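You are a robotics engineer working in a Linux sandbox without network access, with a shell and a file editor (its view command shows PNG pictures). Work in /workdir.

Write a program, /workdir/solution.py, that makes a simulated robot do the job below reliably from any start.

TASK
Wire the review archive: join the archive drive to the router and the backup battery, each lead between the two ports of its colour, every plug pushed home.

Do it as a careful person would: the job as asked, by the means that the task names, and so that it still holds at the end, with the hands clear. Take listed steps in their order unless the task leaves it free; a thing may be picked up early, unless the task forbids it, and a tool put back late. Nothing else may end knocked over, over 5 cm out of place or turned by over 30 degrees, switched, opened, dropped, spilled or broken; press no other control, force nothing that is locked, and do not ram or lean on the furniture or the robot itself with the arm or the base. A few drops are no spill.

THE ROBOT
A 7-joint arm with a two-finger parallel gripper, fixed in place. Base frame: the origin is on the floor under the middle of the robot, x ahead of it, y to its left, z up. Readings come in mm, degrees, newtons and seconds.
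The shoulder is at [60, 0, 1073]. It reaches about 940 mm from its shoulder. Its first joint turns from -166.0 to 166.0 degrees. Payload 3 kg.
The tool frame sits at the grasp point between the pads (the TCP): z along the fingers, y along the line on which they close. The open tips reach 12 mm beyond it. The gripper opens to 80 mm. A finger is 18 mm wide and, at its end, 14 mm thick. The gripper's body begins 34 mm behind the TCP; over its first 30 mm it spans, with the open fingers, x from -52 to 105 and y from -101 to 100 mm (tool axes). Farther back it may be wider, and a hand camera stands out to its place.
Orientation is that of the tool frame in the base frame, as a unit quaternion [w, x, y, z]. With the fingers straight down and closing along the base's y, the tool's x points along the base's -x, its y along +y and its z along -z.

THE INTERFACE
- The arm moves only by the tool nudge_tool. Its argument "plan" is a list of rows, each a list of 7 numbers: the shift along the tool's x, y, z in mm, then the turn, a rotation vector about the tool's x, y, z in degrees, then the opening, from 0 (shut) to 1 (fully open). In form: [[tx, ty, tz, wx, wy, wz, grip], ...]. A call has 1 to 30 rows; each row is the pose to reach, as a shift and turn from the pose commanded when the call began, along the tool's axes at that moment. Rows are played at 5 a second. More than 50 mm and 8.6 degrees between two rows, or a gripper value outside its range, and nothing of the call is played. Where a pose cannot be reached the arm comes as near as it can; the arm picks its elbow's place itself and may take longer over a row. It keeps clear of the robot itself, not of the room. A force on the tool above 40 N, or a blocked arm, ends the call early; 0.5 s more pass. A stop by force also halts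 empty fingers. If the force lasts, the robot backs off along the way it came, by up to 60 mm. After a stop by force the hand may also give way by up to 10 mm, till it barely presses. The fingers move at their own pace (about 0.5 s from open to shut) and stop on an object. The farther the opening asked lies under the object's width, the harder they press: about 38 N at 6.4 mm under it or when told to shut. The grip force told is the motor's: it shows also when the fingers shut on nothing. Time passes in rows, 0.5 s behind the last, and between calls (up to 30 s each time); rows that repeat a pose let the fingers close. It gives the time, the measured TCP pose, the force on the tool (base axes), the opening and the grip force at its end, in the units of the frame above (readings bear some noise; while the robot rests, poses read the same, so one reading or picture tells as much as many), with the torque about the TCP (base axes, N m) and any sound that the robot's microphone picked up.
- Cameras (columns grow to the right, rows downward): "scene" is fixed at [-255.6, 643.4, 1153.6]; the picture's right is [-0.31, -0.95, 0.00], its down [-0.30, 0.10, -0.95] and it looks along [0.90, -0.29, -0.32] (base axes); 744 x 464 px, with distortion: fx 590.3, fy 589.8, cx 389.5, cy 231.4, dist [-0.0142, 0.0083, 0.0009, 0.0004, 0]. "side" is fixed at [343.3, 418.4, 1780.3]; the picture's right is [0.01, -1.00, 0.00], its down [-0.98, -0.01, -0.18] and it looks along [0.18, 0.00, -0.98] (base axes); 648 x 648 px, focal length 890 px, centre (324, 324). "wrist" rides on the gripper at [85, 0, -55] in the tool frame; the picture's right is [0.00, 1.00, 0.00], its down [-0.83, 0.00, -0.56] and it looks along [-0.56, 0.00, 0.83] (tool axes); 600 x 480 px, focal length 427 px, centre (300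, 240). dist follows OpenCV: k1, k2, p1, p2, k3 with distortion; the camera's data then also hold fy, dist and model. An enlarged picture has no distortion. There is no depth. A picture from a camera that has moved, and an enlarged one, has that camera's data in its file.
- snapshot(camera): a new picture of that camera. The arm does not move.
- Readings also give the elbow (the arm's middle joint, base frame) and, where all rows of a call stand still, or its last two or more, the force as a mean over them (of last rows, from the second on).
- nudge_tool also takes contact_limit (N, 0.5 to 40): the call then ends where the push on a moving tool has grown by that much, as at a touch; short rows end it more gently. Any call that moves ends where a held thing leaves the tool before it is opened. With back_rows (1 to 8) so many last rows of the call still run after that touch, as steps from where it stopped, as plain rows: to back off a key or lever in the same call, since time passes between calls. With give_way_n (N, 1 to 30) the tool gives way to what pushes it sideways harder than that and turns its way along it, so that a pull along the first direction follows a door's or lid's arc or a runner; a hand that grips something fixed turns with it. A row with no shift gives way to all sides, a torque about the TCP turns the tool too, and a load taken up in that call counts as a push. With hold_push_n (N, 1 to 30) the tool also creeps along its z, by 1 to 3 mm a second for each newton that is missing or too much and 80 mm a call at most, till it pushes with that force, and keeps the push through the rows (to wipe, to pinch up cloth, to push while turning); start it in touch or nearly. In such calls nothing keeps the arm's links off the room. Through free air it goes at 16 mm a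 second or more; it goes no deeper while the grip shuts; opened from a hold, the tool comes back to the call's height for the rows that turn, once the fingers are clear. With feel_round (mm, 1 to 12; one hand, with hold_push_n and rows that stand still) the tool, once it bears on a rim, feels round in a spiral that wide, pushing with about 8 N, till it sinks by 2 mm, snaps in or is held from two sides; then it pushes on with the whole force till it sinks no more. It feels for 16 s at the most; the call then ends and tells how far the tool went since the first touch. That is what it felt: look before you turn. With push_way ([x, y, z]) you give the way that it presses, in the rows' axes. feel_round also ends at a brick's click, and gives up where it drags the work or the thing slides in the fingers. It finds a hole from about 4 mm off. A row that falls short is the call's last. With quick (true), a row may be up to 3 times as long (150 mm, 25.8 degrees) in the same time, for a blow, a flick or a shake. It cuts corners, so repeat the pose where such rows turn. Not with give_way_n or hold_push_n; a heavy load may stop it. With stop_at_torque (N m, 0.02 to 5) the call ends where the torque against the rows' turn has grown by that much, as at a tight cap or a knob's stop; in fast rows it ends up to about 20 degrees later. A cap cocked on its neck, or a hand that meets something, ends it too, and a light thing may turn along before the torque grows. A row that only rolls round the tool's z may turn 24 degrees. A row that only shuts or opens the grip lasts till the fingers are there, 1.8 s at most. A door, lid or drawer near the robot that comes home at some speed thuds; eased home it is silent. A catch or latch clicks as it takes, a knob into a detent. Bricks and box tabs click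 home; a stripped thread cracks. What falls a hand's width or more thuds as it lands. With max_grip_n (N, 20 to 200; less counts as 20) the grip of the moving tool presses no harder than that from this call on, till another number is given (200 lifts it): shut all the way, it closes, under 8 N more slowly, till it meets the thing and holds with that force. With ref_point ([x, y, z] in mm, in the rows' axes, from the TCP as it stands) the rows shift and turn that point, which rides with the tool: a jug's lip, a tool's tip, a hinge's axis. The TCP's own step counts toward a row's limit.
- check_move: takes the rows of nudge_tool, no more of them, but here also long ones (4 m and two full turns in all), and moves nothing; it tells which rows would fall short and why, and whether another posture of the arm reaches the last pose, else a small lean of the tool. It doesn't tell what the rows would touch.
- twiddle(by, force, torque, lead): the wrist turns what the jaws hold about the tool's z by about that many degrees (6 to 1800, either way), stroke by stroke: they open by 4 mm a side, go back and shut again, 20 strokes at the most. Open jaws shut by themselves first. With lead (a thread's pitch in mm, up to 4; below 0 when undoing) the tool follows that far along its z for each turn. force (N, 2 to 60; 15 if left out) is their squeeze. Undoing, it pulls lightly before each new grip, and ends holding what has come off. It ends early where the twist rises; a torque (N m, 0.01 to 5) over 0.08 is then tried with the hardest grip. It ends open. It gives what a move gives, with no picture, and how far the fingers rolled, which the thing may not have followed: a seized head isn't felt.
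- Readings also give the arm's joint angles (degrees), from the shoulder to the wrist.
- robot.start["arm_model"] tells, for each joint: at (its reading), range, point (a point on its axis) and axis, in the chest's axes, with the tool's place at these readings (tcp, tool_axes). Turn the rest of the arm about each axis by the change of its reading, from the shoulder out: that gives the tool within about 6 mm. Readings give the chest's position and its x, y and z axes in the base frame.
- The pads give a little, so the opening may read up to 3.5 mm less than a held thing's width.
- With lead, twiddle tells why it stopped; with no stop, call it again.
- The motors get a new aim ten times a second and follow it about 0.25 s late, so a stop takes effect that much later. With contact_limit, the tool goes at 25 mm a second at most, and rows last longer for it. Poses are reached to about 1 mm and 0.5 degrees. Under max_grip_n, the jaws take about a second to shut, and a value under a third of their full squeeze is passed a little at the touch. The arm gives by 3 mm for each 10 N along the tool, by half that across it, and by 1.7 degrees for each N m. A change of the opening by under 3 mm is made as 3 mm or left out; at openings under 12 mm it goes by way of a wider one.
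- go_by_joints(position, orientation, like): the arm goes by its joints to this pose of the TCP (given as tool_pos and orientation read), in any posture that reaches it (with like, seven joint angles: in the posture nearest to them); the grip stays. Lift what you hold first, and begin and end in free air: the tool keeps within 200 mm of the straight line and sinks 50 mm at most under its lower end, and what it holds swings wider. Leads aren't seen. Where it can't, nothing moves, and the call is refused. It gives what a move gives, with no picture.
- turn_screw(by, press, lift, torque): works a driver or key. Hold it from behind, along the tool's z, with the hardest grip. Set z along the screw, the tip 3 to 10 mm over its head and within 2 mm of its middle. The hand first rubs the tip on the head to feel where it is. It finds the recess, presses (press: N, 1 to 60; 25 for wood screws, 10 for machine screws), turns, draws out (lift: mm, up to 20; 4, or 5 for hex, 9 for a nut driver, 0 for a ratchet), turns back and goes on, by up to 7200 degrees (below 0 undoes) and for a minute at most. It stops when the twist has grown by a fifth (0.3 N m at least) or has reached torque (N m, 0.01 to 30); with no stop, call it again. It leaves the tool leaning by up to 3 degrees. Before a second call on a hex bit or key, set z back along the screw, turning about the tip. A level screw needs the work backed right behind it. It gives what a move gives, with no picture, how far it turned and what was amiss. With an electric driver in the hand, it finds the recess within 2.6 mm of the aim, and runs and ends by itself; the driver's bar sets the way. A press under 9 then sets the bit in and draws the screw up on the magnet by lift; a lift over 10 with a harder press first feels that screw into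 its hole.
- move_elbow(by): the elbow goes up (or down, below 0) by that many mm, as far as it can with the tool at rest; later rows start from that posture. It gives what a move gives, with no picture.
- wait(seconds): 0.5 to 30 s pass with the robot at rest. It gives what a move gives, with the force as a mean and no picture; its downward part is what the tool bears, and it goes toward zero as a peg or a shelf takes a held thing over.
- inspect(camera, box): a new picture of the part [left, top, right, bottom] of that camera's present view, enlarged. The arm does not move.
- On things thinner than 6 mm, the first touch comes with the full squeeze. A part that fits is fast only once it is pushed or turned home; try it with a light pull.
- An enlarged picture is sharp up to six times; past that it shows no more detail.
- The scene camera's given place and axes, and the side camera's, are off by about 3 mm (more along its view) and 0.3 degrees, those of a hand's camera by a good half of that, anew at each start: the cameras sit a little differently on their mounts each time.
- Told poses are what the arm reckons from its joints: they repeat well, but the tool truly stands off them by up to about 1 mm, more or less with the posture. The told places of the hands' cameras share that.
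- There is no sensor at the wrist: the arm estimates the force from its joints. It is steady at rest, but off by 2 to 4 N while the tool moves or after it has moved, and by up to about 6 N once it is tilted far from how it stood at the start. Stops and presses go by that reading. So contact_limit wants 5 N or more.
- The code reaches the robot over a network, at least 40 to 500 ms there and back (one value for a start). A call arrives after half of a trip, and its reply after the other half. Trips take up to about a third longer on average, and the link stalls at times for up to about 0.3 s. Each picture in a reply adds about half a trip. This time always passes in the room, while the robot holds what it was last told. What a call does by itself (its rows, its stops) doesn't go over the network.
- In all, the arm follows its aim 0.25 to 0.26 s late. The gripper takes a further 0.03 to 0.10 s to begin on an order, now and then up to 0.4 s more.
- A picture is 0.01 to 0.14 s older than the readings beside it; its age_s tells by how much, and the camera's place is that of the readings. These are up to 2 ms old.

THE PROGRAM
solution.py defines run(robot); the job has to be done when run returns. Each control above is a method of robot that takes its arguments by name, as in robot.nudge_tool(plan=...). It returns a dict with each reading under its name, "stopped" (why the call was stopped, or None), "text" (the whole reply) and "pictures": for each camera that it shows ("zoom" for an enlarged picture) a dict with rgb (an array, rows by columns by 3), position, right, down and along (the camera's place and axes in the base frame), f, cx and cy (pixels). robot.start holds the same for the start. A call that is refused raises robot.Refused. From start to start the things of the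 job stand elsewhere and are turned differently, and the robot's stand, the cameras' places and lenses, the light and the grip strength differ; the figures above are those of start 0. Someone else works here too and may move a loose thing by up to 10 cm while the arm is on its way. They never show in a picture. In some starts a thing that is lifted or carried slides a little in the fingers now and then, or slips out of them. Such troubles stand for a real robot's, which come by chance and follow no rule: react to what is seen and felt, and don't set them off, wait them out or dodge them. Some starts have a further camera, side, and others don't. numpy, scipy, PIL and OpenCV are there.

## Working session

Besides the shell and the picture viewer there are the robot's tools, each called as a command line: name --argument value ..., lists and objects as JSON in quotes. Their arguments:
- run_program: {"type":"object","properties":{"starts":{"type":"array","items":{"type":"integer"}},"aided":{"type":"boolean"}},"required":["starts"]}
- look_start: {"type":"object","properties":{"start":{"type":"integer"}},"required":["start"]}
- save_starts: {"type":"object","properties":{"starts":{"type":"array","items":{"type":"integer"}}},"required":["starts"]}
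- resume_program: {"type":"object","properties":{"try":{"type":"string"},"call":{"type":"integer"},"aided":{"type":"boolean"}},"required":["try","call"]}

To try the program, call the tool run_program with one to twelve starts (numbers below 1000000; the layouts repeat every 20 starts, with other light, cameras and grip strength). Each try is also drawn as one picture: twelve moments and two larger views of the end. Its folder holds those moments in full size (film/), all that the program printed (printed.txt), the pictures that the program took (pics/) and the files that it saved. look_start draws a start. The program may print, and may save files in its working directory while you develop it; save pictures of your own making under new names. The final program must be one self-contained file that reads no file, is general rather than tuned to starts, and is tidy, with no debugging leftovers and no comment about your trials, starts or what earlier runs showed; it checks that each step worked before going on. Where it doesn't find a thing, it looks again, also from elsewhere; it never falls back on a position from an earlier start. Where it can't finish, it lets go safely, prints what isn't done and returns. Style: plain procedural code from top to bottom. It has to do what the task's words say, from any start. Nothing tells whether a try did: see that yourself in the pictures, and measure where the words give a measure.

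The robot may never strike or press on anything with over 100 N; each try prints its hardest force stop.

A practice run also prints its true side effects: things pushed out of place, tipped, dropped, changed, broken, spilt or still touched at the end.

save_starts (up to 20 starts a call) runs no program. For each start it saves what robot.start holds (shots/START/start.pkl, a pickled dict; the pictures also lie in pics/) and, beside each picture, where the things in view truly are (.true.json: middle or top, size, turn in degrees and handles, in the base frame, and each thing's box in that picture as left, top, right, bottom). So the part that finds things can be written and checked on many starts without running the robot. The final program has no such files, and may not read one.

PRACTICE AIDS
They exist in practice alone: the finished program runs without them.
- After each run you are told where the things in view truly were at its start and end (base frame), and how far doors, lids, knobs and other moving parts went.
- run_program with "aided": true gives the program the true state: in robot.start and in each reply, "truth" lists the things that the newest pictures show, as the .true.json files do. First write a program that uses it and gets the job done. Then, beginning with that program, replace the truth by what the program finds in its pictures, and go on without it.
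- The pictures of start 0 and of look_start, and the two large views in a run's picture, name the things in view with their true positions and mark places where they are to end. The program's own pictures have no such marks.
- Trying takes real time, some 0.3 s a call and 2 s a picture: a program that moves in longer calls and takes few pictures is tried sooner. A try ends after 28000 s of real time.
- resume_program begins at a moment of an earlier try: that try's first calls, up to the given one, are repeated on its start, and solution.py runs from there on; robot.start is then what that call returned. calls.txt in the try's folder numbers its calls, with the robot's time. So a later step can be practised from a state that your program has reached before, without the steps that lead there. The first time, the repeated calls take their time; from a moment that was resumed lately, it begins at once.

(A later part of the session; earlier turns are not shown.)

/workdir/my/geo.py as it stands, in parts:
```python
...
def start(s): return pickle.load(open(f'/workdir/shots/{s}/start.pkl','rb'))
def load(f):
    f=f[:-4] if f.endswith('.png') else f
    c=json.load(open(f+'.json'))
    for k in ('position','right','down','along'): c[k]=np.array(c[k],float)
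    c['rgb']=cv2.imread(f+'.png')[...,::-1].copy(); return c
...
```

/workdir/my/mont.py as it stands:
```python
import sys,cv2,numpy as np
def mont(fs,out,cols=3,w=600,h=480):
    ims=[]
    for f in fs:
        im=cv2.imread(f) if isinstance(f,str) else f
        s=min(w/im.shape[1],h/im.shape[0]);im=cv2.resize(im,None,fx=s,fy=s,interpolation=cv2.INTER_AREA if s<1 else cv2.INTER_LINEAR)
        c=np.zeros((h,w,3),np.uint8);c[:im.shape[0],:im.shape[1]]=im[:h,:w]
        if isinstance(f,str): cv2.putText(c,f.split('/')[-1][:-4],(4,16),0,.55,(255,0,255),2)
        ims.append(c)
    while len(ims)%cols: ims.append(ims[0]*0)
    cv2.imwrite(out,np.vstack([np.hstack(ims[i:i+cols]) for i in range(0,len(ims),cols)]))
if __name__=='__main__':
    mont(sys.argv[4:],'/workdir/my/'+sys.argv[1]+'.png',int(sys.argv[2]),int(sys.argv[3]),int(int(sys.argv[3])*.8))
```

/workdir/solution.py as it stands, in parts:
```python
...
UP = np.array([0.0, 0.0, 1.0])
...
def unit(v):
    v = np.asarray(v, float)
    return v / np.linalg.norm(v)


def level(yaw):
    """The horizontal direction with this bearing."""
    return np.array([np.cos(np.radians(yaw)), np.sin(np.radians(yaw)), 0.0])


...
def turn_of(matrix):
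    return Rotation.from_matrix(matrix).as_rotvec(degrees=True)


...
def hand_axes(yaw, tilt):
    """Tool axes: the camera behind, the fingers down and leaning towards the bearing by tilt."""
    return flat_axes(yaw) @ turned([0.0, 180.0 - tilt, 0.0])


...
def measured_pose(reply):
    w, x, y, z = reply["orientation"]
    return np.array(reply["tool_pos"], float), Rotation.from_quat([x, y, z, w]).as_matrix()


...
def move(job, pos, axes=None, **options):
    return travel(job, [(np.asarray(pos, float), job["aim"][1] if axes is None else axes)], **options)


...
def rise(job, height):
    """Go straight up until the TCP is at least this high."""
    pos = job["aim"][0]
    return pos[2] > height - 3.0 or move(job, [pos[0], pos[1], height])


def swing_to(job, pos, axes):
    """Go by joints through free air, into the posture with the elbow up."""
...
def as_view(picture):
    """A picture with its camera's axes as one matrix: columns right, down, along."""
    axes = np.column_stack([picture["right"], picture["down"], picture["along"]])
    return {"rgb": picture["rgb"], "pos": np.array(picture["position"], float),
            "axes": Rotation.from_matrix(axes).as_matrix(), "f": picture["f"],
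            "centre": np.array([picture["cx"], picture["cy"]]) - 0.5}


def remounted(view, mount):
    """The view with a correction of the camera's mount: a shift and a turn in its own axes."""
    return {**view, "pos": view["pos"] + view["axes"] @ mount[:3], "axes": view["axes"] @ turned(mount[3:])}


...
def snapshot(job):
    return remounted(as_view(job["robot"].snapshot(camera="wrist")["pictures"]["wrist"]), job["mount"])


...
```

```bash
cd /workdir; ls runs/006_start0; cat > my/m3.py <<'E'
import sys; sys.path.insert(0,'/workdir/my');sys.path.insert(0,'/workdir')
import geo,pickle,glob,json
from solution import *
np.set_printoptions(precision=1,suppress=True,linewidth=170)
for s in range(10):
    job=pickle.load(open(f'runs/006_start{s}/job.pkl','rb'));A=job['ports'][3]['pos'];n=level(45);u=level(-45)
    T={}
    for f in glob.glob(f'shots/{s}/pics/*.true.json'):
        for t in json.load(open(f))['things']: T[(t['name'],tuple(t['centre']))]=t
    st=geo.start(s);p,R=measured_pose(st);v=as_view(st['pictures']['wrist'])
    nom=np.column_stack([[0,1,0],unit([-.829,0,-.559]),unit([-.559,0,.829])])
    w=remounted(v,job['mount'])
    print(s,'told',R.T@(v['pos']-p),turn_of(nom.T@R.T@v['axes']),'corr',R.T@(w['pos']-p))
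    print('    ',' '.join('%s(%d,%d)'%(k[0][:2]+k[0].split()[1][0],(np.array(k[1])-A)@u,-(np.array(k[1])-A)@n) for k in sorted(T) if 'lead' not in k[0]))
print([ (p['colour'],round((p['pos']-A)@u,1),round((p['pos']-A)@n,1)) for p in job['ports']])
E
python3 my/m3.py; python3 my/mont.py a 4 480 $(for s in 0 2 5 7; do ls runs/006_start$s/pics/*_wrist.png | sed -n 2p;  ls runs/006_start$s/pics/*_wrist.png | tail -3; done)
```

```text
calls.txt
film
film.png
job.pkl
pics
printed.txt
solution.py
0 told [ 85.4  -0.7 -54.6] [-0.2  0.1 -0.1] corr [ 84.   -0.3 -53.4]
     blp(-278,31) blp(60,100) grp(-5,47) grp(374,80) mes(-366,19) rep(-221,205) rep(160,194)
1 told [ 85.6   0.5 -54.9] [-0.2  0.  -0.1] corr [ 85.7   0.6 -54.6]
     blp(-264,43) blp(78,82) grp(-165,135) grp(214,106) las(-428,19) mes(-365,19) rep(-288,205) rep(93,218)
2 told [ 84.4   0.5 -54.9] [-0.2 -0.1  0. ] corr [ 85.1  -1.2 -56. ]
     blp(-293,116) blp(47,65) grp(-119,55) grp(255,121) las(-428,20) mes(-366,20) rep(-243,233) rep(137,219)
3 told [ 85.3  -0.6 -54.7] [-0.4  0.1 -0.1] corr [ 84.8  -1.9 -55.4]
     blp(-259,50) blp(82,88) grp(-100,63) grp(279,36) rep(-137,123) rep(237,194)
4 told [ 85.4   0.  -54.9] [-0.1  0.   0. ] corr [ 84.9  -1.  -54.7]
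     blp(-297,80) blp(42,65) grp(-179,58) grp(195,126) rep(-298,227) rep(82,193)
5 told [ 85.4   0.3 -54.7] [-0.2 -0.   0.1] corr [ 82.6  -2.6 -54.9]
     blp(-278,164) blp(56,82) grp(-109,153) grp(270,182) las(-429,19) mes(-367,19) rep(-326,204) rep(54,187)
6 told [ 85.3   0.7 -55.2] [-0.2 -0.   0.1] corr [ 84.3   0.5 -54.8]
     blp(-280,101) blp(62,86) grp(-92,29) grp(286,70) rep(-297,191) rep(83,164)
7 told [ 84.8   0.7 -54.8] [-0.2  0.1  0. ] corr [ 84.    1.1 -53.4]
     blp(-206,77) blp(138,81) grp(-29,137) grp(349,98) rep(-172,171) rep(204,228)
8 told [ 84.5   0.2 -54.7] [-0.2  0.  -0.1] corr [ 81.2   2.  -51. ]
     blp(-267,70) blp(76,94) grp(-63,146) grp(314,104) rep(-79,217) rep(297,156)
9 told [ 85.1  -0.6 -54.8] [-0.2  0.  -0. ] corr [ 87.1   0.4 -55.3]
     blp(-145,95) blp(198,83) grp(-96,209) grp(273,116) rep(-281,160) rep(80,41)
[('yellow', np.float64(-239.9), np.float64(-0.4)), ('blue', np.float64(-170.0), np.float64(-0.6)), ('blue', np.float64(-60.0), np.float64(-0.5)), ('green', np.float64(0.0), np.float64(0.0)), ('red', np.float64(60.0), np.float64(-0.1)), ('green', np.float64(169.9), np.float64(-0.3)), ('red', np.float64(239.9), np.float64(-0.2))]
```

View /workdir/my/a.png

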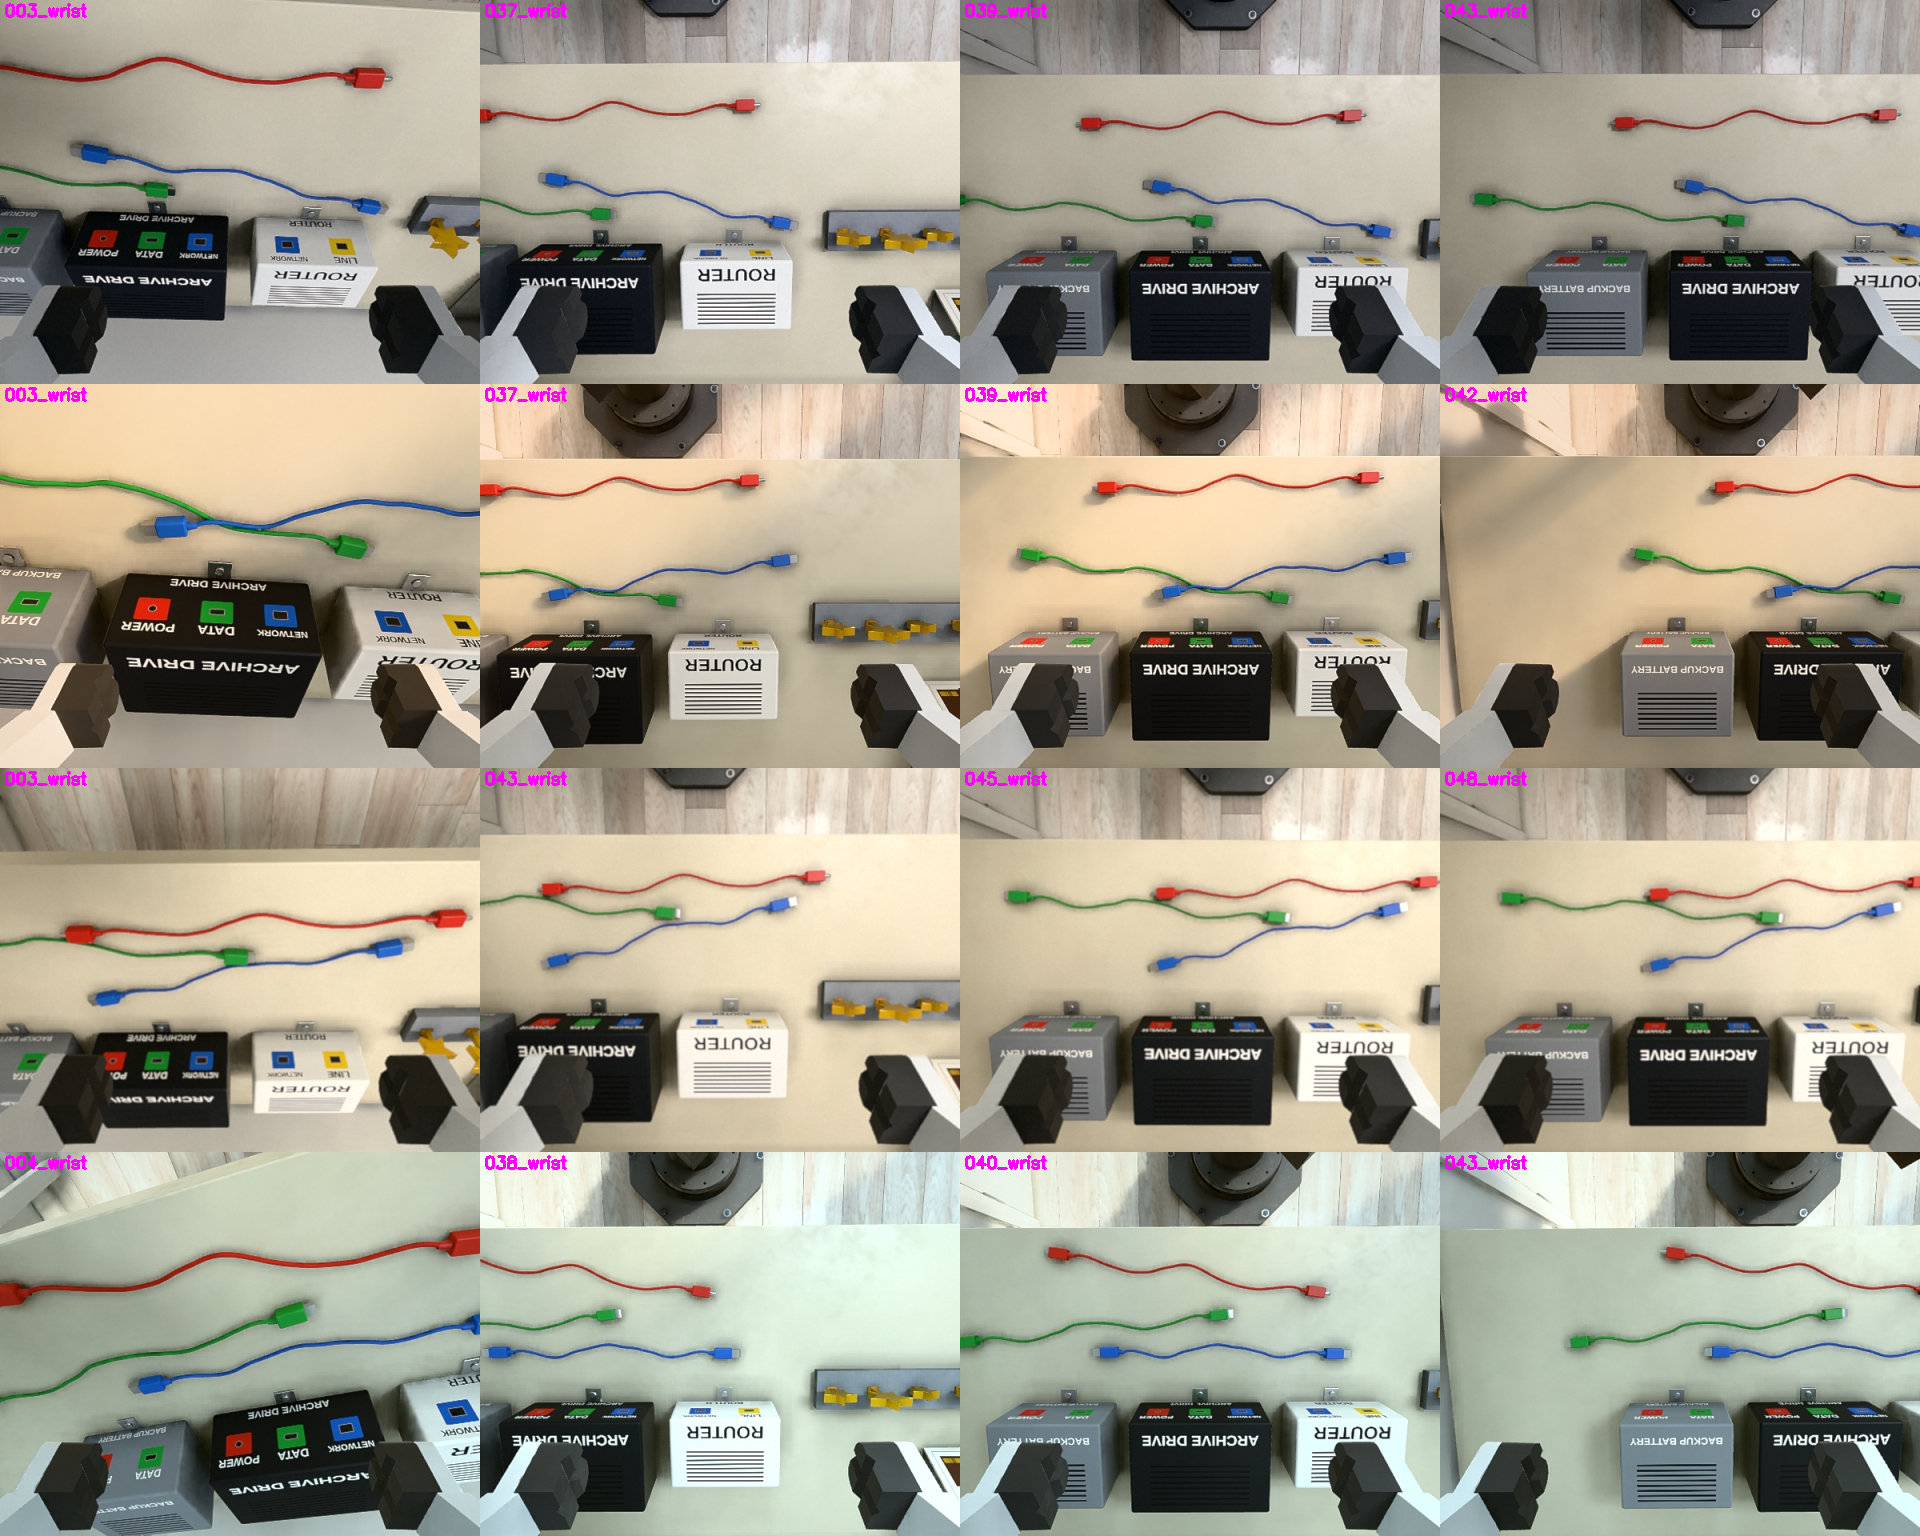

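```bash
cd /workdir; cat > src/x_drag.py <<'E'
def truth(r,name): return [(t['centre'],t['yaw'],t['tilt'],t['foot_top_z']) for t in r.get('truth',[]) if t['name']==name]
def say(job,s=''):
    r=job['reply'];ex=[l[:90] for l in r['text'].split('\n') if not l.startswith(('chest','time','tool_pos','orient','ft_','open','grip_f','joint','elbow','stops so'))]
    print(s,'%.1f'%r['time'],r['tool_pos'],'F',r['ft_force'],r['opening'],ex)
def run(robot):
    np.set_printoptions(precision=2,suppress=True,linewidth=170)
    job={"robot":robot,"aim":measured_pose(robot.start),"reply":robot.start,"grip":1.0,"mount":np.zeros(6)}
    n=level(45)
    for name,c,yaw,far,force in (('green plug',[564,472],45,70,7),('blue plug',[382,676],42,85,5)):
        axes=hand_axes(yaw,30)
        edge=axes@[9,0,12]
        p=np.array([*c,753.])-edge
        swing_to(job,p+UP*130-n*30,axes)
        move(job,p+UP*60,opening=0);snapshot(job)
        move(job,p+UP*5,contact_limit=8,step=5);say(job,'near')
        if job['reply']['stopped']: rise(job,900);continue
        move(job,p-UP*6,contact_limit=6,step=1.5);say(job,'touch')
        way=(axes.T@-UP).tolist()
        job['reply']=robot.nudge_tool(plan=[[0,0,0,0,0,0,0]]*3,hold_push_n=force,push_way=way);say(job,'press')
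        snapshot(job)
        move(job,job['aim'][0]-n*far,step=6,hold_push_n=force,push_way=way);say(job,'drag')
        print(truth(robot.snapshot(camera='wrist'),name))
        move(job,job['aim'][0]+UP*60);print(truth(robot.snapshot(camera='wrist'),name));say(job)
        rise(job,900)
    axes=hand_axes(45,-12)
    for du in (-150,150):
        swing_to(job,np.array([600,501,1220])-n*250+level(-45)*du-axes@[85,0,-55],axes);say(job);print(robot.snapshot(camera='wrist')['truth'])
E
cat src/00* src/10* src/20* src/30* src/x_drag.py > solution.py
```

```text
(no output)
```

run_program --starts '[0]' --aided true

```text
start 0: the program ran to its end; ended at 47 s after 28 calls; force stops 1, the hardest at 196 N; side effects: none; picture: runs/007_start0/film.png
truly, at the start (base frame, mm): blue lead middle [477.0, 531.0, 743.0]; blue plug middle [382.0, 676.0, 746.0], turned 34.0 degrees; blue plug middle [573.0, 388.0, 746.0], turned -146.0 degrees; green lead middle [688.0, 326.0, 743.0]; green plug middle [564.0, 472.0, 746.0], turned 40.0 degrees; green plug middle [809.0, 180.0, 746.0], turned -140.0 degrees; red lead middle [440.0, 383.0, 743.0]; red plug middle [300.0, 513.0, 746.0], turned 47.0 degrees; red plug middle [577.0, 251.0, 746.0], turned -133.0 degrees; medium star middle [328.0, 747.0, 779.0], turned -45.0 degrees
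truly, at the end (base frame, mm): blue lead middle [458.0, 505.0, 743.0]; blue plug middle [399.0, 664.0, 746.0], turned 14.0 degrees; blue plug middle [558.0, 368.0, 747.0], turned -133.0 degrees; green lead middle [665.0, 310.0, 744.0]; green plug middle [503.0, 409.0, 749.0], turned 64.0 degrees; green plug middle [806.0, 183.0, 746.0], turned -136.0 degrees; red lead middle [440.0, 383.0, 743.0]; red plug middle [300.0, 513.0, 746.0], turned 47.0 degrees; red plug middle [577.0, 251.0, 746.0], turned -133.0 degrees
: [740.0, 753.0]}, {'name': 'blue plug', 'centre': [558.0, 368.0, 747.0], 'size': [16.0, 13.0, 49.0], 'yaw': -133.0, 'tilt': 90, 'foot_top_z': [740.0, 753.0]}, {'name': 'green lead', 'centre': [665.0, 310.0, 744.0], 'corners': [[522.0, 400.0, 750.0], [522.0, 400.0, 750.0], [792.0, 198.0, 747.0], [792.0, 198.0, 747.0]], 'top_z': 750.0}, {'name': 'green plug', 'centre': [503.0, 409.0, 749.0], 'size': [16.0, 13.0, 45.0], 'yaw': 64.0, 'tilt': 88, 'foot_top_z': [740.0, 758.0]}, {'name': 'green plug', 'centre': [806.0, 183.0, 746.0], 'size': [16.0, 13.0, 45.0], 'yaw': -136.0, 'tilt': 90, 'foot_top_z': [740.0, 753.0]}, {'name': 'red lead', 'centre': [440.0, 383.0, 743.0], 'corners': [[315.0, 499.0, 746.0], [315.0, 499.0, 746.0], [562.0, 265.0, 746.0], [562.0, 265.0, 746.0]], 'top_z': 746.0}, {'name': 'red plug', 'centre': [300.0, 513.0, 746.0], 'size': [16.0, 13.0, 46.0], 'yaw': 47.0, 'tilt': 90, 'foot_top_z': [740.0, 753.0]}, {'name': 'red plug', 'centre': [577.0, 251.0, 746.0], 'size': [16.0, 13.0, 46.0], 'yaw': -133.0, 'tilt': 90, 'foot_top_z': [740.0, 753.0]}]
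 46.2 [579.4, 269.5, 1148.2] F [0.8, 1.1, 2.6] 0.0 []
[{'name': 'blue lead', 'centre': [458.0, 505.0, 743.0], 'corners': [[404.0, 642.0, 746.0], [542.0, 383.0, 746.0], [542.0, 383.0, 746.0], [404.0, 642.0, 746.0]], 'top_z': 746.0}, {'name': 'blue plug', 'centre': [399.0, 664.0, 746.0], 'size': [16.0, 13.0, 49.0], 'yaw': 14.0, 'tilt': 90, 'foot_top_z': [740.0, 753.0]}, {'name': 'blue plug', 'centre': [558.0, 368.0, 747.0], 'size': [16.0, 13.0, 49.0], 'yaw': -133.0, 'tilt': 90, 'foot_top_z': [740.0, 753.0]}, {'name': 'green lead', 'centre': [665.0, 310.0, 744.0], 'corners': [[522.0, 400.0, 750.0], [522.0, 400.0, 750.0], [792.0, 198.0, 747.0], [792.0, 198.0, 747.0]], 'top_z': 750.0}, {'name': 'green plug', 'centre': [503.0, 409.0, 749.0], 'size': [16.0, 13.0, 45.0], 'yaw': 64.0, 'tilt': 88, 'foot_top_z': [740.0, 758.0]}, {'name': 'green plug', 'centre': [806.0, 183.0, 746.0], 'size': [16.0, 13.0, 45.0], 'yaw': -136.0, 'tilt': 90, 'foot_top_z': [740.0, 753.0]}, {'name': 'red lead', 'centre': [440.0, 383.0, 743.0], 'corners': [[315.0, 499.0, 746.0], [315.0, 499.0, 746.0], [562.0, 265.0, 746.0], [562.0, 265.0, 746.0]], 'top_z': 746.0}, {'name': 'red plug', 'centre': [300.0, 513.0, 746.0], 'size': [16.0, 13.0, 46.0], 'yaw': 47.0, 'tilt': 90, 'foot_top_z': [740.0, 753.0]}, {'name': 'red plug', 'centre': [577.0, 251.0, 746.0], 'size': [16.0, 13.0, 46.0], 'yaw': -133.0, 'tilt': 90, 'foot_top_z': [740.0, 753.0]}]
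```

```bash
cd /workdir; cat runs/007_start0/printed.txt; echo ----; cat runs/007_start0/calls.txt; ls runs/007_start0 runs/007_start0/pics; echo; cat src/x_drag.py
```

```text
near 8.4 [565.4, 473.3, 772.5] F [1.0, 2.5, 0.0] 0.0 []
touch 10.3 [566.0, 473.6, 769.3] F [-1.1, 3.3, 0.0] 0.0 ['stopped in row 5: the force on the tool passed its limit at 196 N (the readings are from a']
press 11.8 [565.9, 473.5, 760.4] F [1.3, 1.9, 0.5] 0.0 ['mean force: [0.6, 2.96, 0.52]']
drag 15.6 [518.2, 426.3, 755.5] F [3.9, 7.1, 7.6] 0.0 []
[([503.0, 409.0, 749.0], 68.0, 88, [740.0, 758.0]), ([807.0, 183.0, 746.0], -136.0, 90, [740.0, 753.0])]
[([502.0, 407.0, 749.0], 66.0, 88, [740.0, 758.0]), ([806.0, 183.0, 746.0], -136.0, 90, [740.0, 753.0])]
 17.5 [515.6, 423.9, 810.3] F [-0.6, 1.1, 0.8] 0.0 []
near 27.9 [383.2, 677.8, 773.2] F [0.3, 1.8, -0.6] 0.0 []
touch 30.3 [383.1, 677.6, 768.2] F [-0.2, 2.7, 0.9] 0.0 ['stopped in row 7: the force on the tool changed by as much as was asked; the commanded pos']
press 31.8 [383.2, 677.6, 768.2] F [-0.9, 1.0, 5.6] 0.0 ['mean force: [-0.77, 1.29, 4.54]']
drag 36.3 [324.5, 617.6, 755.6] F [1.0, 3.9, 3.2] 0.0 []
[([399.0, 664.0, 746.0], 14.0, 90, [740.0, 753.0]), ([558.0, 368.0, 747.0], -133.0, 90, [740.0, 753.0])]
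[([399.0, 664.0, 746.0], 14.0, 90, [740.0, 753.0]), ([558.0, 368.0, 747.0], -133.0, 90, [740.0, 753.0])]
 38.1 [323.3, 616.6, 813.3] F [-0.7, 2.1, 0.6] 0.0 []
 43.1 [367.4, 481.4, 1148.4] F [0.0, 2.1, 0.7] 0.0 []
[{'name': 'blue lead', 'centre': [458.0, 505.0, 743.0], 'corners': [[404.0, 642.0, 746.0], [542.0, 383.0, 746.0], [542.0, 383.0, 746.0], [404.0, 642.0, 746.0]], 'top_z': 746.0}, {'name': 'blue plug', 'centre': [399.0, 664.0, 746.0], 'size': [16.0, 13.0, 49.0], 'yaw': 14.0, 'tilt': 90, 'foot_top_z': [740.0, 753.0]}, {'name': 'blue plug', 'centre': [558.0, 368.0, 747.0], 'size': [16.0, 13.0, 49.0], 'yaw': -133.0, 'tilt': 90, 'foot_top_z': [740.0, 753.0]}, {'name': 'green lead', 'centre': [665.0, 310.0, 744.0], 'corners': [[522.0, 400.0, 750.0], [522.0, 400.0, 750.0], [792.0, 198.0, 747.0], [792.0, 198.0, 747.0]], 'top_z': 750.0}, {'name': 'green plug', 'centre': [503.0, 409.0, 749.0], 'size': [16.0, 13.0, 45.0], 'yaw': 64.0, 'tilt': 88, 'foot_top_z': [740.0, 758.0]}, {'name': 'green plug', 'centre': [806.0, 183.0, 746.0], 'size': [16.0, 13.0, 45.0], 'yaw': -136.0, 'tilt': 90, 'foot_top_z': [740.0, 753.0]}, {'name': 'red lead', 'centre': [440.0, 383.0, 743.0], 'corners': [[315.0, 499.0, 746.0], [315.0, 499.0, 746.0], [562.0, 265.0, 746.0], [562.0, 265.0, 746.0]], 'top_z': 746.0}, {'name': 'red plug', 'centre': [300.0, 513.0, 746.0], 'size': [16.0, 13.0, 46.0], 'yaw': 47.0, 'tilt': 90, 'foot_top_z': [740.0, 753.0]}, {'name': 'red plug', 'centre': [577.0, 251.0, 746.0], 'size': [16.0, 13.0, 46.0], 'yaw': -133.0, 'tilt': 90, 'foot_top_z': [740.0, 753.0]}]
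 46.2 [579.4, 269.5, 1148.2] F [0.8, 1.1, 2.6] 0.0 []
[{'name': 'blue lead', 'centre': [458.0, 505.0, 743.0], 'corners': [[404.0, 642.0, 746.0], [542.0, 383.0, 746.0], [542.0, 383.0, 746.0], [404.0, 642.0, 746.0]], 'top_z': 746.0}, {'name': 'blue plug', 'centre': [399.0, 664.0, 746.0], 'size': [16.0, 13.0, 49.0], 'yaw': 14.0, 'tilt': 90, 'foot_top_z': [740.0, 753.0]}, {'name': 'blue plug', 'centre': [558.0, 368.0, 747.0], 'size': [16.0, 13.0, 49.0], 'yaw': -133.0, 'tilt': 90, 'foot_top_z': [740.0, 753.0]}, {'name': 'green lead', 'centre': [665.0, 310.0, 744.0], 'corners': [[522.0, 400.0, 750.0], [522.0, 400.0, 750.0], [792.0, 198.0, 747.0], [792.0, 198.0, 747.0]], 'top_z': 750.0}, {'name': 'green plug', 'centre': [503.0, 409.0, 749.0], 'size': [16.0, 13.0, 45.0], 'yaw': 64.0, 'tilt': 88, 'foot_top_z': [740.0, 758.0]}, {'name': 'green plug', 'centre': [806.0, 183.0, 746.0], 'size': [16.0, 13.0, 45.0], 'yaw': -136.0, 'tilt': 90, 'foot_top_z': [740.0, 753.0]}, {'name': 'red lead', 'centre': [440.0, 383.0, 743.0], 'corners': [[315.0, 499.0, 746.0], [315.0, 499.0, 746.0], [562.0, 265.0, 746.0], [562.0, 265.0, 746.0]], 'top_z': 746.0}, {'name': 'red plug', 'centre': [300.0, 513.0, 746.0], 'size': [16.0, 13.0, 46.0], 'yaw': 47.0, 'tilt': 90, 'foot_top_z': [740.0, 753.0]}, {'name': 'red plug', 'centre': [577.0, 251.0, 746.0], 'size': [16.0, 13.0, 46.0], 'yaw': -133.0, 'tilt': 90, 'foot_top_z': [740.0, 753.0]}]
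----
1 3.5 s go_by_joints
2 4.8 s nudge_tool
3 5.2 s snapshot
4 8.4 s nudge_tool
5 10.3 s nudge_tool
6 11.8 s nudge_tool
7 12.2 s snapshot
8 15.6 s nudge_tool
9 16.0 s snapshot
10 17.5 s nudge_tool
11 17.9 s snapshot
12 19.6 s nudge_tool
13 22.8 s go_by_joints
14 24.2 s nudge_tool
15 24.6 s snapshot
16 27.9 s nudge_tool
17 30.3 s nudge_tool
18 31.8 s nudge_tool
19 32.1 s snapshot
20 36.3 s nudge_tool
21 36.7 s snapshot
22 38.1 s nudge_tool
23 38.5 s snapshot
24 40.2 s nudge_tool
25 43.1 s go_by_joints
26 43.5 s snapshot
27 46.2 s go_by_joints
28 46.6 s snapshot
runs/007_start0:
calls.txt
film
film.png
pics
printed.txt
solution.py

runs/007_start0/pics:
000_scene.json
000_scene.png
000_side.json
000_side.png
000_wrist.json
000_wrist.png
003_wrist.json
003_wrist.png
009_wrist.json
009_wrist.png
012_wrist.json
012_wrist.png
014_wrist.json
014_wrist.png
019_wrist.json
019_wrist.png
024_wrist.json
024_wrist.png
027_wrist.json
027_wrist.png
029_wrist.json
029_wrist.png
033_wrist.json
033_wrist.png
035_wrist.json
035_wrist.png

def truth(r,name): return [(t['centre'],t['yaw'],t['tilt'],t['foot_top_z']) for t in r.get('truth',[]) if t['name']==name]
def say(job,s=''):
    r=job['reply'];ex=[l[:90] for l in r['text'].split('\n') if not l.startswith(('chest','time','tool_pos','orient','ft_','open','grip_f','joint','elbow','stops so'))]
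    print(s,'%.1f'%r['time'],r['tool_pos'],'F',r['ft_force'],r['opening'],ex)
def run(robot):
    np.set_printoptions(precision=2,suppress=True,linewidth=170)
    job={"robot":robot,"aim":measured_pose(robot.start),"reply":robot.start,"grip":1.0,"mount":np.zeros(6)}
    n=level(45)
    for name,c,yaw,far,force in (('green plug',[564,472],45,70,7),('blue plug',[382,676],42,85,5)):
        axes=hand_axes(yaw,30)
        edge=axes@[9,0,12]
        p=np.array([*c,753.])-edge
        swing_to(job,p+UP*130-n*30,axes)
        move(job,p+UP*60,opening=0);snapshot(job)
        move(job,p+UP*5,contact_limit=8,step=5);say(job,'near')
        if job['reply']['stopped']: rise(job,900);continue
        move(job,p-UP*6,contact_limit=6,step=1.5);say(job,'touch')
        way=(axes.T@-UP).tolist()
        job['reply']=robot.nudge_tool(plan=[[0,0,0,0,0,0,0]]*3,hold_push_n=force,push_way=way);say(job,'press')
        snapshot(job)
        move(job,job['aim'][0]-n*far,step=6,hold_push_n=force,push_way=way);say(job,'drag')
        print(truth(robot.snapshot(camera='wrist'),name))
        move(job,job['aim'][0]+UP*60);print(truth(robot.snapshot(camera='wrist'),name));say(job)
        rise(job,900)
    axes=hand_axes(45,-12)
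    for du in (-150,150):
        swing_to(job,np.array([600,501,1220])-n*250+level(-45)*du-axes@[85,0,-55],axes);say(job);print(robot.snapshot(camera='wrist')['truth'])
```

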